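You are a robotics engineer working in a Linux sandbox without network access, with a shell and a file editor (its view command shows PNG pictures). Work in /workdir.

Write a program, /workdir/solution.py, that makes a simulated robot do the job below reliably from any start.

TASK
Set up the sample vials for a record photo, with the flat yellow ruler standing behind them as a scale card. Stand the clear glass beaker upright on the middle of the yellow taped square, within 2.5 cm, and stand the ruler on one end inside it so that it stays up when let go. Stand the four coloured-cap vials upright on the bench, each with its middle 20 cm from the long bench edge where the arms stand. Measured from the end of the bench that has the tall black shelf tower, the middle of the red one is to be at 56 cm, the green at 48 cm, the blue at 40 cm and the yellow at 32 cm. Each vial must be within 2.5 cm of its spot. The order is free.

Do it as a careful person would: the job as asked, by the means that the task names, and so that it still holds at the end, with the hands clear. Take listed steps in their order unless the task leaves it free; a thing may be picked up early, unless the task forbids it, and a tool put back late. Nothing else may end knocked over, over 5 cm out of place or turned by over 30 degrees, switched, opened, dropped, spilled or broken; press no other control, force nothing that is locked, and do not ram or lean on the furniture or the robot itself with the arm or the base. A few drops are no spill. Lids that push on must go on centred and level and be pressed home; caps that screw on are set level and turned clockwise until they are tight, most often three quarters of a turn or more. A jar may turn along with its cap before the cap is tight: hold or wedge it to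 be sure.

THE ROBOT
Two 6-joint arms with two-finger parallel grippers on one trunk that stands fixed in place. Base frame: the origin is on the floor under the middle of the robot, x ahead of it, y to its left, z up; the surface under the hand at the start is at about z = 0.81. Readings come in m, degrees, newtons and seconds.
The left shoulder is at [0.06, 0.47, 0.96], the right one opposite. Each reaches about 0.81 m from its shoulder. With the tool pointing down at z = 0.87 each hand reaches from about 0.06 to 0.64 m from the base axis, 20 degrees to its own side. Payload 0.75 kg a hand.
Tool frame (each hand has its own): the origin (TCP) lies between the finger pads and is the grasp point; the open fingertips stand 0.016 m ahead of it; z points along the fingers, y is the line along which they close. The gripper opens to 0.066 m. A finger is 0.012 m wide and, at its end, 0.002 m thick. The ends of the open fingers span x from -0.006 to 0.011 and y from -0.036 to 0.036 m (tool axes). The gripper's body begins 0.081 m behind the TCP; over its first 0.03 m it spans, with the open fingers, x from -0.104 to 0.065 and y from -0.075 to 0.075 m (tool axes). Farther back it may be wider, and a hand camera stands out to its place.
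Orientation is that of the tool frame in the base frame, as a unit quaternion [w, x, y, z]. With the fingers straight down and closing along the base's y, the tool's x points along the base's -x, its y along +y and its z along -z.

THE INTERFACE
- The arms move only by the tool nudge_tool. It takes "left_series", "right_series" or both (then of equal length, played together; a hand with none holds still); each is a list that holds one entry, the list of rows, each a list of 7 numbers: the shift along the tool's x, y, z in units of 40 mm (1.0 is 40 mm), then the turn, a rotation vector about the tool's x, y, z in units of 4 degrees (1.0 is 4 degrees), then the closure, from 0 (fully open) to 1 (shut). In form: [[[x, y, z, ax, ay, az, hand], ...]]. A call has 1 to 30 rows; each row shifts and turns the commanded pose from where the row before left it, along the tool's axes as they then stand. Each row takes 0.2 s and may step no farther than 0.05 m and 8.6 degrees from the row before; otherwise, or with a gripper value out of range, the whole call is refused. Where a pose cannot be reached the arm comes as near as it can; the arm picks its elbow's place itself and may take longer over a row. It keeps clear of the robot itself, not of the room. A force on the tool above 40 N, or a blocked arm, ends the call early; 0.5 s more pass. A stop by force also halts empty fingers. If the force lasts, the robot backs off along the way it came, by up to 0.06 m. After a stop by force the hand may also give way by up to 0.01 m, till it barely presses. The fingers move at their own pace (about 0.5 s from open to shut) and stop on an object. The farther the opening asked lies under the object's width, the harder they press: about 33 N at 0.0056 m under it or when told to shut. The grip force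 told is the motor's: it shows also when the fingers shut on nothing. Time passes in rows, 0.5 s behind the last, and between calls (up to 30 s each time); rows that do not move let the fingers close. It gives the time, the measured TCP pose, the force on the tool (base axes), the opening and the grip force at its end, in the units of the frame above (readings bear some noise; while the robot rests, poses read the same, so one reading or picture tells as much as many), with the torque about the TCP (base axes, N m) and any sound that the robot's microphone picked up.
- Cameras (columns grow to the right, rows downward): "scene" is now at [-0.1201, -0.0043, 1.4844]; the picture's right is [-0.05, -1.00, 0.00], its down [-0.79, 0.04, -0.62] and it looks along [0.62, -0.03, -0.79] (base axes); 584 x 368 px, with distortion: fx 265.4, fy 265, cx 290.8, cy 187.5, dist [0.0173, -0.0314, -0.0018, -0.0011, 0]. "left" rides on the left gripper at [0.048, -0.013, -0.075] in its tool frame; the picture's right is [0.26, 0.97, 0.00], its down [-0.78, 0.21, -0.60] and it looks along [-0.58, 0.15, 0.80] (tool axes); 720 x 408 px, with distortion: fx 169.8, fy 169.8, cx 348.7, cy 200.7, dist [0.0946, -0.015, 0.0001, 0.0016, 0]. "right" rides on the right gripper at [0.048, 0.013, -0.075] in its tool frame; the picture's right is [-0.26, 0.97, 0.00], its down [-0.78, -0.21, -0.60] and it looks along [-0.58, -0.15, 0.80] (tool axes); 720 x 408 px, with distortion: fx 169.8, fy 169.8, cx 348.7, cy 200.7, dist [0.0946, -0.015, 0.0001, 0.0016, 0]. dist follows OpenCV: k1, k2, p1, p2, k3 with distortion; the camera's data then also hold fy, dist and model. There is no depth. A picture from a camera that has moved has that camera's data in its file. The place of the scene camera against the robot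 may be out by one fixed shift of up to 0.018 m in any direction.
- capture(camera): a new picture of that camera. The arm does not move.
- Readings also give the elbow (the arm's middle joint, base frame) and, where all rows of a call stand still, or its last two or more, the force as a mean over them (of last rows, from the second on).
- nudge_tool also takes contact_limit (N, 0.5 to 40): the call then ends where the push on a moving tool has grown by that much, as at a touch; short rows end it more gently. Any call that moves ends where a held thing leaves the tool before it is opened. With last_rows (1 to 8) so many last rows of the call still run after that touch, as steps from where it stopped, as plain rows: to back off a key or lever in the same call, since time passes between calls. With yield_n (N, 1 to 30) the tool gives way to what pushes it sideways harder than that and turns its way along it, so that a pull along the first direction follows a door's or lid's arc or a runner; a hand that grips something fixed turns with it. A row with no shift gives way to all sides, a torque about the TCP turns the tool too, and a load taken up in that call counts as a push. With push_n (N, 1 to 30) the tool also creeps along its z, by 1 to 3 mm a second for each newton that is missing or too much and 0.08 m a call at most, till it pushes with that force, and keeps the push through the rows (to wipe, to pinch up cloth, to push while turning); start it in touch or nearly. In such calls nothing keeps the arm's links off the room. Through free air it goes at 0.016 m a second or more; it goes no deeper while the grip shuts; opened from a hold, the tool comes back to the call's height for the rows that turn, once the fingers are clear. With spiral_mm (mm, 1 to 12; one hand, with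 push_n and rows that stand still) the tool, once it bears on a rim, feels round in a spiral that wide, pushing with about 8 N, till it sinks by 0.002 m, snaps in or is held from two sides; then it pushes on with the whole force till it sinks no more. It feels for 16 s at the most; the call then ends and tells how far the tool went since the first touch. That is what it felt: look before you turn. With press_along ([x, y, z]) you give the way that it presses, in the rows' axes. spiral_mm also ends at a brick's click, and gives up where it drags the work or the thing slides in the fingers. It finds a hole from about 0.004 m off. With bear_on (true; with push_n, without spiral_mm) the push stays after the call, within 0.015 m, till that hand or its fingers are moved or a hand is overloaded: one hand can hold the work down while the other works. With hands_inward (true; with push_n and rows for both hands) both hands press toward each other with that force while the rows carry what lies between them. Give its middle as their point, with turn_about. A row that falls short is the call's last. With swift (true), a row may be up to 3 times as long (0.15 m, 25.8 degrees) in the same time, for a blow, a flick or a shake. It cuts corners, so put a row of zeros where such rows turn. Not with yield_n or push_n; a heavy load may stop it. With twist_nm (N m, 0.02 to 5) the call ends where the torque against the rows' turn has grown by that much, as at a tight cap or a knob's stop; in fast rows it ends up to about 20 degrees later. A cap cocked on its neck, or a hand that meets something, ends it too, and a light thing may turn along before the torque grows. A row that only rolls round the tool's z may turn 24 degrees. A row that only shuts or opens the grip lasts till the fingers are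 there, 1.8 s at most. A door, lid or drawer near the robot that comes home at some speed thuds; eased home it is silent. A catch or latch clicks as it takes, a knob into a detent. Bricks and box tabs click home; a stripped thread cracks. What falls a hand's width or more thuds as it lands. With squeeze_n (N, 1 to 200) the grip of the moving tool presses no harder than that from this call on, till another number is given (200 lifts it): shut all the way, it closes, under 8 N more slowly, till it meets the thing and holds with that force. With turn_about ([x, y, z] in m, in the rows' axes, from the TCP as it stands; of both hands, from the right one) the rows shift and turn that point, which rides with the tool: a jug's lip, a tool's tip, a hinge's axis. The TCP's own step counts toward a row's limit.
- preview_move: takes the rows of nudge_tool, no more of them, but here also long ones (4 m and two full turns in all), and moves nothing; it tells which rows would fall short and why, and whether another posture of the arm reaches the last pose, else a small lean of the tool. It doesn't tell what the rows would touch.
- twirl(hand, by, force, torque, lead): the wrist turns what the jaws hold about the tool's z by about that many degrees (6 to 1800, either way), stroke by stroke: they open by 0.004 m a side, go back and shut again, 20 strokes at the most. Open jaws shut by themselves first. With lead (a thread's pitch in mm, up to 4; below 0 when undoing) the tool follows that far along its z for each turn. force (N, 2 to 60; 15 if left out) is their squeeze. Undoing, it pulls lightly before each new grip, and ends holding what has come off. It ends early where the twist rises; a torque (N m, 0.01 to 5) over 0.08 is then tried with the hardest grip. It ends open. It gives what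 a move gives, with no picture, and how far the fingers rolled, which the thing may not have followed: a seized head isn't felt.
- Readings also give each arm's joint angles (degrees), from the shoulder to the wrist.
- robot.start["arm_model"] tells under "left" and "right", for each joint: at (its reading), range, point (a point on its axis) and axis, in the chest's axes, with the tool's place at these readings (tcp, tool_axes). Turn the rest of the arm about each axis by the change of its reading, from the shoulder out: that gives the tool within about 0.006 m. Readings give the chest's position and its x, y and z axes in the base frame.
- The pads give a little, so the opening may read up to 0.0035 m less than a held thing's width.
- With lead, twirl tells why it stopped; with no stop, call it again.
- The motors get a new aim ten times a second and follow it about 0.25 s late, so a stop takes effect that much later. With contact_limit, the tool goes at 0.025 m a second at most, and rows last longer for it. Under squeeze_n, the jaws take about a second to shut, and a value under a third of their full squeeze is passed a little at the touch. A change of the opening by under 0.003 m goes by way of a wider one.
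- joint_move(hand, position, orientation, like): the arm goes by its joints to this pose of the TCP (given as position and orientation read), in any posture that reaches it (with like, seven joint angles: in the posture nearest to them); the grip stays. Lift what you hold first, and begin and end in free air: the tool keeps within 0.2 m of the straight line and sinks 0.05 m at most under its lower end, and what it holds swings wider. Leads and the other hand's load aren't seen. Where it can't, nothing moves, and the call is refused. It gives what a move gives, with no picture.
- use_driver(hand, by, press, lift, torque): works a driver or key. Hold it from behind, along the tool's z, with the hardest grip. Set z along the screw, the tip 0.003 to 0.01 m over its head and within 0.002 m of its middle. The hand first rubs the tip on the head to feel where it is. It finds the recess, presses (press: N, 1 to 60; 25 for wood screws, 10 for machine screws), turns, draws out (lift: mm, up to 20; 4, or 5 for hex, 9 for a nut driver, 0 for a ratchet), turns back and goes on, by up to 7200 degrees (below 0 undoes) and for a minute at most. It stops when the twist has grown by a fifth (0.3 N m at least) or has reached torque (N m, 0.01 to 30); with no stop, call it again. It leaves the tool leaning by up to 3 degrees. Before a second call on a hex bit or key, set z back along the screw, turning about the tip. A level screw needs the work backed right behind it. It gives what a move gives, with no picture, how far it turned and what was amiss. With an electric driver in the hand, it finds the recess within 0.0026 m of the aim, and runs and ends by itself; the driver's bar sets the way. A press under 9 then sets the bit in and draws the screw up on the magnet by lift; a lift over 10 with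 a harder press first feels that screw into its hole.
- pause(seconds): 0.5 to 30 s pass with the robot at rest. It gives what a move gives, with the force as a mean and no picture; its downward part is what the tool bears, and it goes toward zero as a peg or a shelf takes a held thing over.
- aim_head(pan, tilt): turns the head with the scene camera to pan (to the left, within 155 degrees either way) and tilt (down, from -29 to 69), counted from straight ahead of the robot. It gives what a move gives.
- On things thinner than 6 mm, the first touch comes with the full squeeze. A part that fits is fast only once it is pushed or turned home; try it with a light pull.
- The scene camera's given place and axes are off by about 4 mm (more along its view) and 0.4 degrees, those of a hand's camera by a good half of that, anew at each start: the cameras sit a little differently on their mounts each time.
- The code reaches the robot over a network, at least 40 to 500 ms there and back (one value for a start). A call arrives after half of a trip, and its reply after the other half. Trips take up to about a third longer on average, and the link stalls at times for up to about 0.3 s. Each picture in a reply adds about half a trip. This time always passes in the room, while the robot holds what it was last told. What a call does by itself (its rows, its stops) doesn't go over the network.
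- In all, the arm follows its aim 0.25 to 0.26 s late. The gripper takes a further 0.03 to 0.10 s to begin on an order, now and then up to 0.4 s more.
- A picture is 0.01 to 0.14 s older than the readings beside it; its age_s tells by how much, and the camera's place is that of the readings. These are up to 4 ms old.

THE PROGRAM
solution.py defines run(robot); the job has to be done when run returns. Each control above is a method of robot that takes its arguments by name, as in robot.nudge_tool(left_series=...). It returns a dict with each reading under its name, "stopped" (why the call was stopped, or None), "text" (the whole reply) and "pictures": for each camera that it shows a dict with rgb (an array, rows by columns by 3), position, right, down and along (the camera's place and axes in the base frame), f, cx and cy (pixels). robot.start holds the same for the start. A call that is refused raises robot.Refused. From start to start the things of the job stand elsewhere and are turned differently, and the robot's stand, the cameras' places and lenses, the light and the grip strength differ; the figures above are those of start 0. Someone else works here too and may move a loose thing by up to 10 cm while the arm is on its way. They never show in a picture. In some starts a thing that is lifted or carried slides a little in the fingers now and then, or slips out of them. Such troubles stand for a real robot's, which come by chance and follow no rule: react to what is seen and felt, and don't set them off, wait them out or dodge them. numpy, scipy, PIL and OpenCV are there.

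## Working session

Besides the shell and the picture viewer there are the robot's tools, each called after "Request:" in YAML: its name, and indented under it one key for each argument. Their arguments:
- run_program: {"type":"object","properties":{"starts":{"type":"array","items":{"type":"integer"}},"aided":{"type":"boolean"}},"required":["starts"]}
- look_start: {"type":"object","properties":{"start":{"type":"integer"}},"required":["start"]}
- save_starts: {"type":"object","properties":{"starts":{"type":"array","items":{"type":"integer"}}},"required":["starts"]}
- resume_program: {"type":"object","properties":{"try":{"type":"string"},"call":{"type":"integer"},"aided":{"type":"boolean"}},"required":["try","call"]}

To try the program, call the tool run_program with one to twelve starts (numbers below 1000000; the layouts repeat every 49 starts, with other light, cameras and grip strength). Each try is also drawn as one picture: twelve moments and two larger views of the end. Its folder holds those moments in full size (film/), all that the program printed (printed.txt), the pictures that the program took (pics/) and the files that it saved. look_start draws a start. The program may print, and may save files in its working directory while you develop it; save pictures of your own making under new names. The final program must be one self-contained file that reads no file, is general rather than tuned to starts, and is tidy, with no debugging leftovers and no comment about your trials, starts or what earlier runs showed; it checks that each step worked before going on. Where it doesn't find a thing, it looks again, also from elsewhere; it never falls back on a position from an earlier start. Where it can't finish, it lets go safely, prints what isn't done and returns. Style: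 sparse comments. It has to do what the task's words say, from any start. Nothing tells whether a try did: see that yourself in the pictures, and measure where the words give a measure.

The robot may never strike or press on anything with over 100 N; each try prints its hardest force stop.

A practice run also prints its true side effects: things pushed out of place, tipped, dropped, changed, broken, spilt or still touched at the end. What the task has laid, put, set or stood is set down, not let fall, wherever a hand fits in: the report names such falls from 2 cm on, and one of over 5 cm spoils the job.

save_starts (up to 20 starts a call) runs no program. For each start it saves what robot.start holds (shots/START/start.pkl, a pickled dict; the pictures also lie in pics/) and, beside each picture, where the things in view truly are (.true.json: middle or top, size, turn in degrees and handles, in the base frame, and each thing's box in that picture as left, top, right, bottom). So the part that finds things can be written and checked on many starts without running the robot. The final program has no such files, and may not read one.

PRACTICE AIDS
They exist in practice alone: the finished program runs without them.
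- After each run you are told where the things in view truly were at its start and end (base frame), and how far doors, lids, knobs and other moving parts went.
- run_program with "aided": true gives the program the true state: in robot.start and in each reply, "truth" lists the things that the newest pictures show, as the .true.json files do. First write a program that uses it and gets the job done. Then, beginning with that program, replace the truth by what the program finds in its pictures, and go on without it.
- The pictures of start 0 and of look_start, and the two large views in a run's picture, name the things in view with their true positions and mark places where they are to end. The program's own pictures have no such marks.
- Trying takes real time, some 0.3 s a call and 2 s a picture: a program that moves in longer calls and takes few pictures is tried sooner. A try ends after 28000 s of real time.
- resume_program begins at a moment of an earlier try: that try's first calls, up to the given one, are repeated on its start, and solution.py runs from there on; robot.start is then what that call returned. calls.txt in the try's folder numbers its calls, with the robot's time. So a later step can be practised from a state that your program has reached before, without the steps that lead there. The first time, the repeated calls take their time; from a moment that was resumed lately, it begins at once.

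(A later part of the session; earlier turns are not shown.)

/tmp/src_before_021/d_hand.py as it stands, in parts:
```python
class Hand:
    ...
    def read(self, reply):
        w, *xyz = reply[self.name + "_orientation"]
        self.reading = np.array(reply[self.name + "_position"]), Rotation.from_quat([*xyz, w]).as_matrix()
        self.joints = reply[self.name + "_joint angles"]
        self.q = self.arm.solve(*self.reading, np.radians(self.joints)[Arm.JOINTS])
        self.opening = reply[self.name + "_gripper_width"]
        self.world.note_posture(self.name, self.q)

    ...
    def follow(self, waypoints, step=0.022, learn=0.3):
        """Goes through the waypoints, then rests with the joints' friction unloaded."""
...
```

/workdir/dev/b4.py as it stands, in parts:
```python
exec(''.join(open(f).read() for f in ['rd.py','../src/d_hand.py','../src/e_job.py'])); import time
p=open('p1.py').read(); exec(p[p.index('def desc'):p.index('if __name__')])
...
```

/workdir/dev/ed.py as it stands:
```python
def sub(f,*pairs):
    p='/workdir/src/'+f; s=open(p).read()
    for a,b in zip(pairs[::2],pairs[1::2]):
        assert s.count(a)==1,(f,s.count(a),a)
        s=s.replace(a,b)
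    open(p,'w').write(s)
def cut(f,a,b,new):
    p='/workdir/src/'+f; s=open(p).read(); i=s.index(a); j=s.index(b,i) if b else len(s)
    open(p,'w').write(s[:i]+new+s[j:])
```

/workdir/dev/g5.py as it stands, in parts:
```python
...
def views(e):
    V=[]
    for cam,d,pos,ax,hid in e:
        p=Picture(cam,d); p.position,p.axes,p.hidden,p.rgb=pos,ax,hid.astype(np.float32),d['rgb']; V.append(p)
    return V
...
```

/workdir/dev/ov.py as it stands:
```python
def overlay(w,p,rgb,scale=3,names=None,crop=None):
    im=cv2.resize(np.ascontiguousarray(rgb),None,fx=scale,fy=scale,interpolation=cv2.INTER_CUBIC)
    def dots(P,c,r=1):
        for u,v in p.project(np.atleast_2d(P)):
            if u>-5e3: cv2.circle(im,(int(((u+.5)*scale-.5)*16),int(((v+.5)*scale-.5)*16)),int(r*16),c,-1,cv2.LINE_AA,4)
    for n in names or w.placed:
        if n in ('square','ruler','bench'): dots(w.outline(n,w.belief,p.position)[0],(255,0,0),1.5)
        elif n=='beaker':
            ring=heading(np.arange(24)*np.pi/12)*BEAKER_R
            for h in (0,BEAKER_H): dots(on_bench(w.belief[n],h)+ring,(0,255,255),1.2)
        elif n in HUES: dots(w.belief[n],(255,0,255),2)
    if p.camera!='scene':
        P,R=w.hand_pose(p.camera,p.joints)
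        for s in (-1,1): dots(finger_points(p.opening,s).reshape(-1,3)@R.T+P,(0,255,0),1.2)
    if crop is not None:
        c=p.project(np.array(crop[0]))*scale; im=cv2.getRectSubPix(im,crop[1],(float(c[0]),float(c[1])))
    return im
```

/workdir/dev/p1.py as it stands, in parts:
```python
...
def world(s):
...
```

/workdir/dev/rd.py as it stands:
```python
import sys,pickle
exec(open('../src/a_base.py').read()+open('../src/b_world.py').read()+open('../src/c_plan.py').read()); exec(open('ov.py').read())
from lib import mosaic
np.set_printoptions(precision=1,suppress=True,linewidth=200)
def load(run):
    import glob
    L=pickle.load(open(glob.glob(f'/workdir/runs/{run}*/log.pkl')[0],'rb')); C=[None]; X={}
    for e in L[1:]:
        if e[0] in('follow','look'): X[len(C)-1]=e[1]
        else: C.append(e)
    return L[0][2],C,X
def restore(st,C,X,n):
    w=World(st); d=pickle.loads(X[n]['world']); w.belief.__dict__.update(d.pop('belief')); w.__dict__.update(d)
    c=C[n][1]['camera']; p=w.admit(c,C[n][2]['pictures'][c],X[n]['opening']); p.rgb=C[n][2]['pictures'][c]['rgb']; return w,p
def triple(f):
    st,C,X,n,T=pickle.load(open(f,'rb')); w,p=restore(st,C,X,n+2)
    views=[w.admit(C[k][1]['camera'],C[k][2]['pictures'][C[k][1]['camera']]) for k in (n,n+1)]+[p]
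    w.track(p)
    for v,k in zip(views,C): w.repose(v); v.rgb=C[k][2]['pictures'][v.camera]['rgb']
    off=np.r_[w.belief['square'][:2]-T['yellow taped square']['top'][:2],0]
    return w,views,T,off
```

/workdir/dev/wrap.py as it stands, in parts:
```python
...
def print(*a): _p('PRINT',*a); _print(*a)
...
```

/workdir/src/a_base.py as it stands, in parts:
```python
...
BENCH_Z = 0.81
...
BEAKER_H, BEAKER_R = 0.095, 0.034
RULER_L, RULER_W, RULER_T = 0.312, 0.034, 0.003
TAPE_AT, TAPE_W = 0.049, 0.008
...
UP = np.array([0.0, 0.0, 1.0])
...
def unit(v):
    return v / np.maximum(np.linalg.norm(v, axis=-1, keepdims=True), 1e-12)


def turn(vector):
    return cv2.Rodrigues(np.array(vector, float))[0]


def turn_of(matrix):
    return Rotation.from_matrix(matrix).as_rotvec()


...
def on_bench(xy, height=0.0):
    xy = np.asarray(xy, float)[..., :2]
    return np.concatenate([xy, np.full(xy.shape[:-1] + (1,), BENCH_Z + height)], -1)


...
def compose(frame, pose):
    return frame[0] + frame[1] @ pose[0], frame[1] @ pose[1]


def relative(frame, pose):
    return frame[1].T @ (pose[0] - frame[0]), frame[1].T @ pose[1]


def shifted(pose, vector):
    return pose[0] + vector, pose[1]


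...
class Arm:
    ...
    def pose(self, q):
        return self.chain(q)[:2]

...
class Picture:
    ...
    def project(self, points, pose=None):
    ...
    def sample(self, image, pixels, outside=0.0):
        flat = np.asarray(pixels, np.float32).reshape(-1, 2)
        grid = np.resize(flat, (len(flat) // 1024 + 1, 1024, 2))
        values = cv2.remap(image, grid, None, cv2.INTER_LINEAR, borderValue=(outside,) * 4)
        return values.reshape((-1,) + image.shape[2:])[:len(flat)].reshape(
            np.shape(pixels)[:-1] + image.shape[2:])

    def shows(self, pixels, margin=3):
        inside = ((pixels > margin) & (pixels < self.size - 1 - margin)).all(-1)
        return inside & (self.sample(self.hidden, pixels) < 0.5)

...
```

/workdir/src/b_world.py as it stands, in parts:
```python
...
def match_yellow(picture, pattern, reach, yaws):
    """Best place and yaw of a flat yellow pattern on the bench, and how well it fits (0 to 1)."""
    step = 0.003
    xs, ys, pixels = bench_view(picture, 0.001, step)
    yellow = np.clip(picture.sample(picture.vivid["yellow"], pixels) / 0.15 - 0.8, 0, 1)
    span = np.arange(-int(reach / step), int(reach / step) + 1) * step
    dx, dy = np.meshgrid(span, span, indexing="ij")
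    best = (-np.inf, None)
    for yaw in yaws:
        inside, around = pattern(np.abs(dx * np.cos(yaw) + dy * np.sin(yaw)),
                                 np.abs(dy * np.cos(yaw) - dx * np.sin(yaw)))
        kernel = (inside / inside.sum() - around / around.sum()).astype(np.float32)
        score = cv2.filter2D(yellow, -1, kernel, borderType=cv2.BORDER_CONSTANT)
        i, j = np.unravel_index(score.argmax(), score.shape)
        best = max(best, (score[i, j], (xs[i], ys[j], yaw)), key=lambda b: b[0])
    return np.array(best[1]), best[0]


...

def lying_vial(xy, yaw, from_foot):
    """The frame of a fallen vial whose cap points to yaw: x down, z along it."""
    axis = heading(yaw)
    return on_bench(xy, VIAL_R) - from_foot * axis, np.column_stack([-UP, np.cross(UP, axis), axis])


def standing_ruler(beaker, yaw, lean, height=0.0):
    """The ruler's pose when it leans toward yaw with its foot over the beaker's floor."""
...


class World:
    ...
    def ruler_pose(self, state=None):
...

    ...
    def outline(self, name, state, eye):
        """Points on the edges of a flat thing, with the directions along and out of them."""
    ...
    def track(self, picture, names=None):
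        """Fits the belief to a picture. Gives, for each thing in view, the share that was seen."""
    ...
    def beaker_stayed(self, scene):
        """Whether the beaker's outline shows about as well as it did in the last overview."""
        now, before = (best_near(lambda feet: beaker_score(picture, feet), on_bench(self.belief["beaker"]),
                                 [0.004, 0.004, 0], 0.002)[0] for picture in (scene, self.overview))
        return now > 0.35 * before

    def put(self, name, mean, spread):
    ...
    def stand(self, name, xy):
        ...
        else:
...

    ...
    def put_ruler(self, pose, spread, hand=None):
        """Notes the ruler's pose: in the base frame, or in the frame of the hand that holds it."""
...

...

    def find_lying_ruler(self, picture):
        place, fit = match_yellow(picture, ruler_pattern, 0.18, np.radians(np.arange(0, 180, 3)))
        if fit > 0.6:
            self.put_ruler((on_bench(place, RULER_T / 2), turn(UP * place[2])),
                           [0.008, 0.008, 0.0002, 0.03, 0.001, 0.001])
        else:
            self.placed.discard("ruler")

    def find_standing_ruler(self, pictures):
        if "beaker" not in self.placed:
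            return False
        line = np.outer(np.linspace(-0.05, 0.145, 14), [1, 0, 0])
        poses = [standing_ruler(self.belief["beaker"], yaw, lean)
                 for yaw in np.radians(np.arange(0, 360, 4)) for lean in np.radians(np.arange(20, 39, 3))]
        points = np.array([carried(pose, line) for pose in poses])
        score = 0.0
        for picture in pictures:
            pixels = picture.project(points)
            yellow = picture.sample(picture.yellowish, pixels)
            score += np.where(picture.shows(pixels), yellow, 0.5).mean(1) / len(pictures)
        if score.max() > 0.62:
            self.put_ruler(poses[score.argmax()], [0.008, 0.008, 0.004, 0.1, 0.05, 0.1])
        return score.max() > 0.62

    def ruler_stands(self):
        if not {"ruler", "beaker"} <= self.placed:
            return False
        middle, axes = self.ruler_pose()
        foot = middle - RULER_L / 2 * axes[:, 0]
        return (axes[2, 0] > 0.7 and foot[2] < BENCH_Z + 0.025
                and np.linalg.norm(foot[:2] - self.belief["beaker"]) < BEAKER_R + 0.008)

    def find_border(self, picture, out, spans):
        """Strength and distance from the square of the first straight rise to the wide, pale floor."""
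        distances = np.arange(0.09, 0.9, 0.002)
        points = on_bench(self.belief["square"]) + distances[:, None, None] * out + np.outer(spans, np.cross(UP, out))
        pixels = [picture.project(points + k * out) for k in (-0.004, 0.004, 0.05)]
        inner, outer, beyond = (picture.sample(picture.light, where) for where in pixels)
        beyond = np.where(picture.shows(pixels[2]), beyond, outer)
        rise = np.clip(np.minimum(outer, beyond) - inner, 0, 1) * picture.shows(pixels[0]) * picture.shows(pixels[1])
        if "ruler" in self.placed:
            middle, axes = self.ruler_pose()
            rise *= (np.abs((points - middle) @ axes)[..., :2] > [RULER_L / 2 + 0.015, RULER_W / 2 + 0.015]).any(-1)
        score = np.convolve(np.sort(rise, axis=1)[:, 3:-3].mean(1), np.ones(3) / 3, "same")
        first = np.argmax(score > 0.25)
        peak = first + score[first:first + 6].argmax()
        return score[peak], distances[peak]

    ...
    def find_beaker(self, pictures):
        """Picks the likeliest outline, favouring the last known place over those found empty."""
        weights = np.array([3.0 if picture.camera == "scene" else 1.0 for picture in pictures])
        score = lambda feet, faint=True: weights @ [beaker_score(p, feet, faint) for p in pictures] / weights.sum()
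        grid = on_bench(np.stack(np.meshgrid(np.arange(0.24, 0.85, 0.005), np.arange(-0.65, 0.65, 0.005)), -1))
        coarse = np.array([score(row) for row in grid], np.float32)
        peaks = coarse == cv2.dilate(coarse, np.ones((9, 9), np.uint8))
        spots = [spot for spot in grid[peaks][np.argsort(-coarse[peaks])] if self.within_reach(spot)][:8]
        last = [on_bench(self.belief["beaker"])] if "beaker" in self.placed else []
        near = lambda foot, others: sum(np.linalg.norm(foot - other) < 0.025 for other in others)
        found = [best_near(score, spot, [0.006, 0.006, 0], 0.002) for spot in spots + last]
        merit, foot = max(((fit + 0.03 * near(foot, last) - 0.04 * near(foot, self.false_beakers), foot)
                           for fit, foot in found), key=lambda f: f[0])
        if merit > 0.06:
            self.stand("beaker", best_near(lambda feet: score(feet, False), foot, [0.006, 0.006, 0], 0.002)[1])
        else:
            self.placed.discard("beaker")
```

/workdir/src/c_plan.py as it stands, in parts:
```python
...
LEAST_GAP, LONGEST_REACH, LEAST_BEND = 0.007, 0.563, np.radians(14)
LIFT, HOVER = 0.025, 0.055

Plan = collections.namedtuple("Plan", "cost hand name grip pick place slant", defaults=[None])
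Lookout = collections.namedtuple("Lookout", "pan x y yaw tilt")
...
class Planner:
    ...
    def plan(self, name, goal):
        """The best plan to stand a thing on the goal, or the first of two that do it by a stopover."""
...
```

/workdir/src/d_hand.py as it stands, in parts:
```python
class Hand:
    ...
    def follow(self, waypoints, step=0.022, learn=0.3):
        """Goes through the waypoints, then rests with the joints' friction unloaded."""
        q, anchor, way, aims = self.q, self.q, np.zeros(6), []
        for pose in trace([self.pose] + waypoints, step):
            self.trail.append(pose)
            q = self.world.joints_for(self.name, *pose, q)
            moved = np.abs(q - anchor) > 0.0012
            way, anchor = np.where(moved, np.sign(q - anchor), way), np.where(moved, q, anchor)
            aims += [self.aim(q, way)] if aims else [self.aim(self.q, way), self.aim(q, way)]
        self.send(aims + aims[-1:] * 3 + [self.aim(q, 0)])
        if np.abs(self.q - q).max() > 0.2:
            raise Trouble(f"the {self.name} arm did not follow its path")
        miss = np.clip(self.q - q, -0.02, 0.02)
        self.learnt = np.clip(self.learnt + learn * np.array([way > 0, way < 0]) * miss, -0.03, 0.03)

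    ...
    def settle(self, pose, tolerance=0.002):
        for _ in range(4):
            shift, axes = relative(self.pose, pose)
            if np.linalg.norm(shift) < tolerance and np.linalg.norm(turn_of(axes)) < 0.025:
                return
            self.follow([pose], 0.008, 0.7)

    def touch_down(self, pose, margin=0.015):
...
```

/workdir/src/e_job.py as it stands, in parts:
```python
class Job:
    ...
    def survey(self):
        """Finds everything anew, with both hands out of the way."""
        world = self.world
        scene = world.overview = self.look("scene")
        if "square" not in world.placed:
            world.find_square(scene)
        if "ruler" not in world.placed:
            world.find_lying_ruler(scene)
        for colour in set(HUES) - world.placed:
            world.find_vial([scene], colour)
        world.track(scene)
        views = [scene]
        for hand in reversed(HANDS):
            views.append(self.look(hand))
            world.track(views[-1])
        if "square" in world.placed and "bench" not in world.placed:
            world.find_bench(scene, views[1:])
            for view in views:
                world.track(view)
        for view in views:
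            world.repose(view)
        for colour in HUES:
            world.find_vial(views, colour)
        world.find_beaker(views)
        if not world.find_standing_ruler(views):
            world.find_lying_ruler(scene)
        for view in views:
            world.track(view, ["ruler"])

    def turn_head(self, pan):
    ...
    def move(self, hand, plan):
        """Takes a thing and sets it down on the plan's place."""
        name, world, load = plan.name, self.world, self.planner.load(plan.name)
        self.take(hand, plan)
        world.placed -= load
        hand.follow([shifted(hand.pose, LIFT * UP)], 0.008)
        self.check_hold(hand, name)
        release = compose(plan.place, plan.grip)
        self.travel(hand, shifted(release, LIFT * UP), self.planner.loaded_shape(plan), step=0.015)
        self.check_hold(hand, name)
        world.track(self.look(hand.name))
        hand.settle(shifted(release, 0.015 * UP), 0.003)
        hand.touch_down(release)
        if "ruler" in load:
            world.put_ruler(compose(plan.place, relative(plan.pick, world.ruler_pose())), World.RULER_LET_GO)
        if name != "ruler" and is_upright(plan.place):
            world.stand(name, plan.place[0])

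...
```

```bash
cd /workdir/dev; python3 - <<'E'
from ed import *
sub('b_world.py','''    yellow = np.clip(picture.sample(picture.vivid["yellow"], pixels) / 0.15 - 0.8, 0, 1)''','''    yellow = np.clip(picture.sample(picture.vivid["yellow"], pixels) / 0.10 - 1, 0, 1)''',
'''        return now > 0.35 * before
''','''        if now < 0.35 * before:
            self.placed.discard("beaker")
        return "beaker" in self.placed
''','fit + 0.03 * near(foot, last) - 0.04 *','fit + 0.05 * near(foot, last) - 0.06 *',
'''def lying_vial(''','''def ruler_score(pictures, middles, ways):
    """The share of yellow along the middle lines of rulers, over all the pictures."""
    points = middles[:, None] + np.linspace(-0.07, 0.145, 12)[:, None] * ways[:, None]
    shares = []
    for picture in pictures:
        pixels = picture.project(points)
        yellow = 0.8 * cv2.dilate(picture.yellowish, np.ones((4, 4))) + 0.2 * picture.yellowish
        shares.append(np.where(picture.shows(pixels), picture.sample(yellow, pixels), 0.5).mean(1))
    return np.mean(shares, axis=0)


def lying_vial(''')
cut('b_world.py','    def find_lying_ruler','    def find_border','''    def find_lying_ruler(self, picture):
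        place, fit = match_yellow(picture, ruler_pattern, 0.18, np.radians(np.arange(0, 180, 3)))
        if fit > 0.5:
            self.put_ruler((on_bench(place, RULER_T / 2), turn(UP * place[2])),
                           [0.008, 0.008, 0.0002, 0.03, 0.001, 0.001])
        else:
            self.placed.discard("ruler")

    def find_ruler(self, pictures):
        """Finds the ruler lying on the bench or, if that fits better, standing near the square."""
        self.find_lying_ruler(pictures[0])
        to_beat = 0.65
        if "ruler" in self.placed:
            middle, axes = self.ruler_pose()
            to_beat = max(to_beat, ruler_score(pictures, middle[None], axes.T[:1])[0])
        if "square" in self.placed:
            spots = np.array(list(itertools.product(np.arange(-10, 11) * 0.012, [0] if 0 else np.arange(-10, 11) * 0.012)))
            for yaw in np.radians(np.arange(0, 360, 6)):
                middles, axes = standing_ruler(self.belief["square"][:2] + spots, yaw, RULER_LEAN)
                scores = ruler_score(pictures, middles, axes.T[:1])
                if scores.max() > to_beat:
                    to_beat = scores.max()
                    self.put_ruler((middles[scores.argmax()], axes), [0.008, 0.008, 0.002, 0.1, 0.02, 0.1])
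        for picture in pictures:
            self.track(picture, ["ruler"])

    def ruler_stands(self):
        """Whether it is up so steeply that only the beaker round its foot can be holding it."""
        if "ruler" not in self.placed:
            return False
        middle, axes = self.ruler_pose()
        return axes[2, 0] > 0.75 and middle[2] - RULER_L / 2 * axes[2, 0] < BENCH_Z + 0.025

'''.replace('itertools.product(np.arange(-10, 11) * 0.012, [0] if 0 else np.arange(-10, 11) * 0.012)','itertools.product(np.arange(-10, 11) * 0.012, repeat=2)'))
sub('b_world.py','''        """Picks the likeliest outline, favouring the last known place over those found empty."""
''','''        """Goes by the ruler if that leans on its rim; else picks the likeliest outline.

        The last known place is favoured, and places that were found empty are not.
        """
        if self.ruler_stands():
            middle, axes = self.ruler_pose()
            at_rim = middle + axes[:, 0] * (BENCH_Z + BEAKER_H - middle[2]) / axes[2, 0]
            self.stand("beaker", at_rim - 0.026 * unit(axes[:, 0] * [1, 1, 0]))
            return
''')
sub('a_base.py','RULER_L, RULER_W, RULER_T = 0.312, 0.034, 0.003','RULER_L, RULER_W, RULER_T, RULER_LEAN = 0.312, 0.034, 0.003, np.radians(29)')
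sub('e_job.py','''        world.find_beaker(views)
        if not world.find_standing_ruler(views):
            world.find_lying_ruler(scene)
        for view in views:
            world.track(view, ["ruler"])
''','''        world.find_ruler(views)
        world.find_beaker(views)
''','''        release = compose(plan.place, plan.grip)
''','''        release = compose(plan.place, plan.grip)
        if name == "beaker":
            release = shifted(release, -PINCH_DRAW * plan.place[1][:, 0])
''')
sub('c_plan.py','LIFT, HOVER = 0.025, 0.055\n','LIFT, HOVER = 0.025, 0.055\nPINCH_DRAW = 0.007  # how far a pinch of its wall draws the beaker toward the fingertips\n')
sub('d_hand.py','''        for _ in range(4):
            shift, axes = relative(self.pose, pose)
            if np.linalg.norm(shift) < tolerance and np.linalg.norm(turn_of(axes)) < 0.025:
                return
            self.follow([pose], 0.008, 0.7)
''','''        """Corrects the pose a few times; if that is in vain, nothing is learnt from it."""
        learnt = self.learnt
        for _ in range(4):
            shift, axes = relative(self.pose, pose)
            if np.linalg.norm(shift) < tolerance and np.linalg.norm(turn_of(axes)) < 0.025:
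                return
            self.follow([pose], 0.008, 0.7)
        self.learnt = learnt
''','''        if np.abs(self.q - q).max() > 0.2:''','''        if np.abs(self.q - q).max() > 0.6 or np.linalg.norm(self.pose[0] - waypoints[-1][0]) > 0.05:''')
E
python3 build.py; cat > b7.py <<'E'
exec(open('rd.py').read()); import glob,time
_rs=ruler_score; rec=[]
def ruler_score(p,m,w): r=_rs(p,m,w); rec.append(r.max()); return r
for s in sorted({int(f.split('/')[-1].split('_')[0]) for f in glob.glob('../sets/*')}):
    out=[]
    for kind in ('off','on','up'):
        try: w,views,T,off=triple(f'../sets/{s}_{kind}.pkl')
        except FileNotFoundError: continue
        rec.clear(); t=time.time(); w.find_ruler(views); t=time.time()-t
        fit=match_yellow(views[0],ruler_pattern,.18,np.radians(np.arange(0,180,3)))[1]
        e=np.linalg.norm(w.belief['ruler'][:3]-off-T['ruler']['centre'])*1e3
        o=f"{kind} fit {fit:.2f} lie {rec[0] if len(rec)>60 else 0:.2f} up {max(rec[-60:]):.2f} e{e:.0f}"+('' if w.ruler_stands()==(kind=='up') else ' WRONG')
        if kind=='up': w.find_beaker(views); o+=f" beaker {(w.belief['beaker']-off[:2]-T['lab beaker']['centre'][:2])*1e3}"
        if kind=='off': o+=' sq %.2f'%match_yellow(views[0],square_pattern,.1,np.radians(np.arange(-42,45,6)))[1]
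        out.append(o)
    print(s,' | '.join(out),flush=True)
print(t)
E
python3 b7.py
```

```text
built 1696 lines
5 off fit 0.81 lie 0.99 up 0.49 e1 sq 0.71
8 off fit 0.69 lie 1.00 up 0.57 e1 sq 0.61 | on fit 0.69 lie 1.00 up 0.58 e1 | up fit 0.49 lie 0.00 up 1.00 e2 beaker [-3.7  1.7]
9 off fit 0.80 lie 1.00 up 0.67 e2 sq 0.72 | on fit 0.80 lie 1.00 up 0.61 e2 | up fit 0.57 lie 0.54 up 0.94 e1 beaker [-0.8  3.2]
10 off fit 0.76 lie 1.00 up 0.59 e1 sq 0.65 | on fit 0.76 lie 1.00 up 0.63 e1 | up fit 0.52 lie 0.51 up 1.00 e1 beaker [-1.4  1.1]
12 off fit 0.81 lie 0.94 up 0.57 e1 sq 0.71 | on fit 0.81 lie 0.94 up 0.55 e1 | up fit 0.55 lie 0.43 up 0.96 e1 beaker [-0.7 -0.9]
13 off fit 0.79 lie 1.00 up 0.59 e3 sq 0.71 | on fit 0.79 lie 1.00 up 0.57 e3 | up fit 0.54 lie 0.60 up 0.99 e1 beaker [-0.4  1.7]
14 off fit 0.86 lie 1.00 up 0.56 e1 sq 0.81 | on fit 0.86 lie 1.00 up 0.59 e1
15 off fit 0.73 lie 1.00 up 0.56 e1 sq 0.66 | on fit 0.74 lie 1.00 up 0.60 e2 | up fit 0.52 lie 0.45 up 0.98 e0 beaker [-0.5 -2. ]
17 off fit 0.80 lie 1.00 up 0.57 e1 sq 0.66 | on fit 0.81 lie 1.00 up 0.55 e1 | up fit 0.50 lie 0.00 up 0.98 e1 beaker [-2.9  0.3]
18 off fit 0.85 lie 1.00 up 0.61 e3 sq 0.73 | on fit 0.86 lie 1.00 up 0.63 e3 | up fit 0.53 lie 0.50 up 1.00 e1 beaker [-1.2  0.3]
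19 off fit 0.81 lie 1.00 up 0.62 e1 sq 0.71 | on fit 0.81 lie 1.00 up 0.59 e1 | up fit 0.55 lie 0.47 up 1.00 e1 beaker [-2.8  1.3]
49 off fit 0.66 lie 1.00 up 0.60 e1 sq 0.58 | on fit 0.66 lie 1.00 up 0.61 e1 | up fit 0.50 lie 0.44 up 0.99 e1 beaker [-2.2 -1.7]
50 off fit 0.80 lie 1.00 up 0.64 e1 sq 0.79 | on fit 0.80 lie 1.00 up 0.62 e1 | up fit 0.55 lie 0.46 up 1.00 e1 beaker [ 0. -1.]
51 off fit 0.82 lie 0.99 up 0.61 e1 sq 0.76 | on fit 0.82 lie 0.99 up 0.62 e2 | up fit 0.58 lie 0.49 up 0.99 e1 beaker [-2.2  0.1]
52 off fit 0.68 lie 1.00 up 0.63 e2 sq 0.58 | on fit 0.68 lie 1.00 up 0.61 e3 | up fit 0.56 lie 0.45 up 1.00 e3 beaker [-0.7 -0.6]
53 off fit 0.74 lie 1.00 up 0.64 e1 sq 0.67 | on fit 0.74 lie 1.00 up 0.60 e1 | up fit 0.51 lie 0.52 up 1.00 e2 beaker [ 1.7 -0.1]
54 off fit 0.74 lie 0.97 up 0.51 e1 sq 0.59 | on fit 0.73 lie 1.00 up 0.62 e1 | up fit 0.52 lie 0.43 up 0.97 e2 beaker [-1.5 -0.6]
55 off fit 0.77 lie 1.00 up 0.64 e1 sq 0.67 | on fit 0.77 lie 1.00 up 0.63 e1 | up fit 0.49 lie 0.00 up 0.98 e0 beaker [-1.7 -0.3]
56 off fit 0.88 lie 0.95 up 0.67 e1 sq 0.78 | on fit 0.87 lie 0.95 up 0.62 e1 | up fit 0.57 lie 0.49 up 1.00 e1 beaker [0.8 1.7]
57 off fit 0.78 lie 1.00 up 0.57 e1 sq 0.69 | on fit 0.78 lie 1.00 up 0.58 e1 | up fit 0.53 lie 0.44 up 1.00 e2 beaker [-3.3  1.2]
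58 off fit 0.84 lie 1.00 up 0.66 e1 sq 0.75 | on fit 0.84 lie 1.00 up 0.62 e2 | up fit 0.55 lie 0.52 up 1.00 e2 beaker [-2.2  1.9]
59 off fit 0.73 lie 1.00 up 0.56 e1 sq 0.66 | on fit 0.74 lie 1.00 up 0.60 e1 | up fit 0.50 lie 0.00 up 1.00 e2 beaker [0.3 1.1]
60 off fit 0.82 lie 1.00 up 0.63 e1 sq 0.65 | on fit 0.82 lie 1.00 up 0.61 e1 | up fit 0.49 lie 0.00 up 0.88 e1 beaker [1.1 2. ]
61 off fit 0.76 lie 0.93 up 0.59 e2 sq 0.60 | on fit 0.76 lie 0.93 up 0.63 e2 | up fit 0.49 lie 0.00 up 0.96 e2 beaker [-2.9 -0.3]
63 off fit 0.68 lie 1.00 up 0.58 e2 sq 0.53 | on fit 0.67 lie 1.00 up 0.58 e4 | up fit 0.53 lie 0.52 up 1.00 e1 beaker [-2.1  1.3]
65 off fit 0.78 lie 1.00 up 0.62 e2 sq 0.69 | on fit 0.78 lie 0.99 up 0.60 e2 | up fit 0.54 lie 0.47 up 1.00 e0 beaker [-2.9 -0.1]
67 off fit 0.84 lie 1.00 up 0.62 e1 sq 0.66 | on fit 0.84 lie 1.00 up 0.62 e1 | up fit 0.54 lie 0.46 up 1.00 e2 beaker [-2.5  0.1]
0.7003726959228516
```

```bash
cd /workdir; ls; wc -l src/*; cat dev/build.py; cat dev/ed.py
```

```text
dev
pics
runs
sets
shots
solution.py
src
start0
view
  357 src/a_base.py
  606 src/b_world.py
  297 src/c_plan.py
  102 src/d_hand.py
  263 src/e_job.py
 1625 total
import sys,glob
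src=''.join(open(f).read() for f in sorted(glob.glob('/workdir/src/*.py')))
if 'final' not in sys.argv:
    p=open('/workdir/dev/p1.py').read(); d=p[p.index('def desc'):p.index('if __name__')]
    src+=open('/workdir/dev/wrap.py').read().replace('OVERLAY\n',open('/workdir/dev/ov.py').read()).replace('DESC\n',d)
    for x in sys.argv[1:]: src+=open(x).read()
open('/workdir/solution.py','w').write(src); compile(src,'s','exec')
import dis,builtins,types
ns={}; code=compile(''.join(open(f).read() for f in sorted(glob.glob('/workdir/src/*.py'))),'s','exec'); exec(code,ns)
def walk(c):
    for i in dis.get_instructions(c):
        if i.opname=='LOAD_GLOBAL' and i.argval not in ns and not hasattr(builtins,i.argval): print('UNDEFINED',i.argval,c.co_name)
    for k in c.co_consts:
        if isinstance(k,types.CodeType): walk(k)
walk(code); print('built',src.count('\n'),'lines')
def sub(f,*pairs):
    p='/workdir/src/'+f; s=open(p).read()
    for a,b in zip(pairs[::2],pairs[1::2]):
        assert s.count(a)==1,(f,s.count(a),a)
        s=s.replace(a,b)
    open(p,'w').write(s)
def cut(f,a,b,new):
    p='/workdir/src/'+f; s=open(p).read(); i=s.index(a); j=s.index(b,i) if b else len(s)
    open(p,'w').write(s[:i]+new+s[j:])
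```

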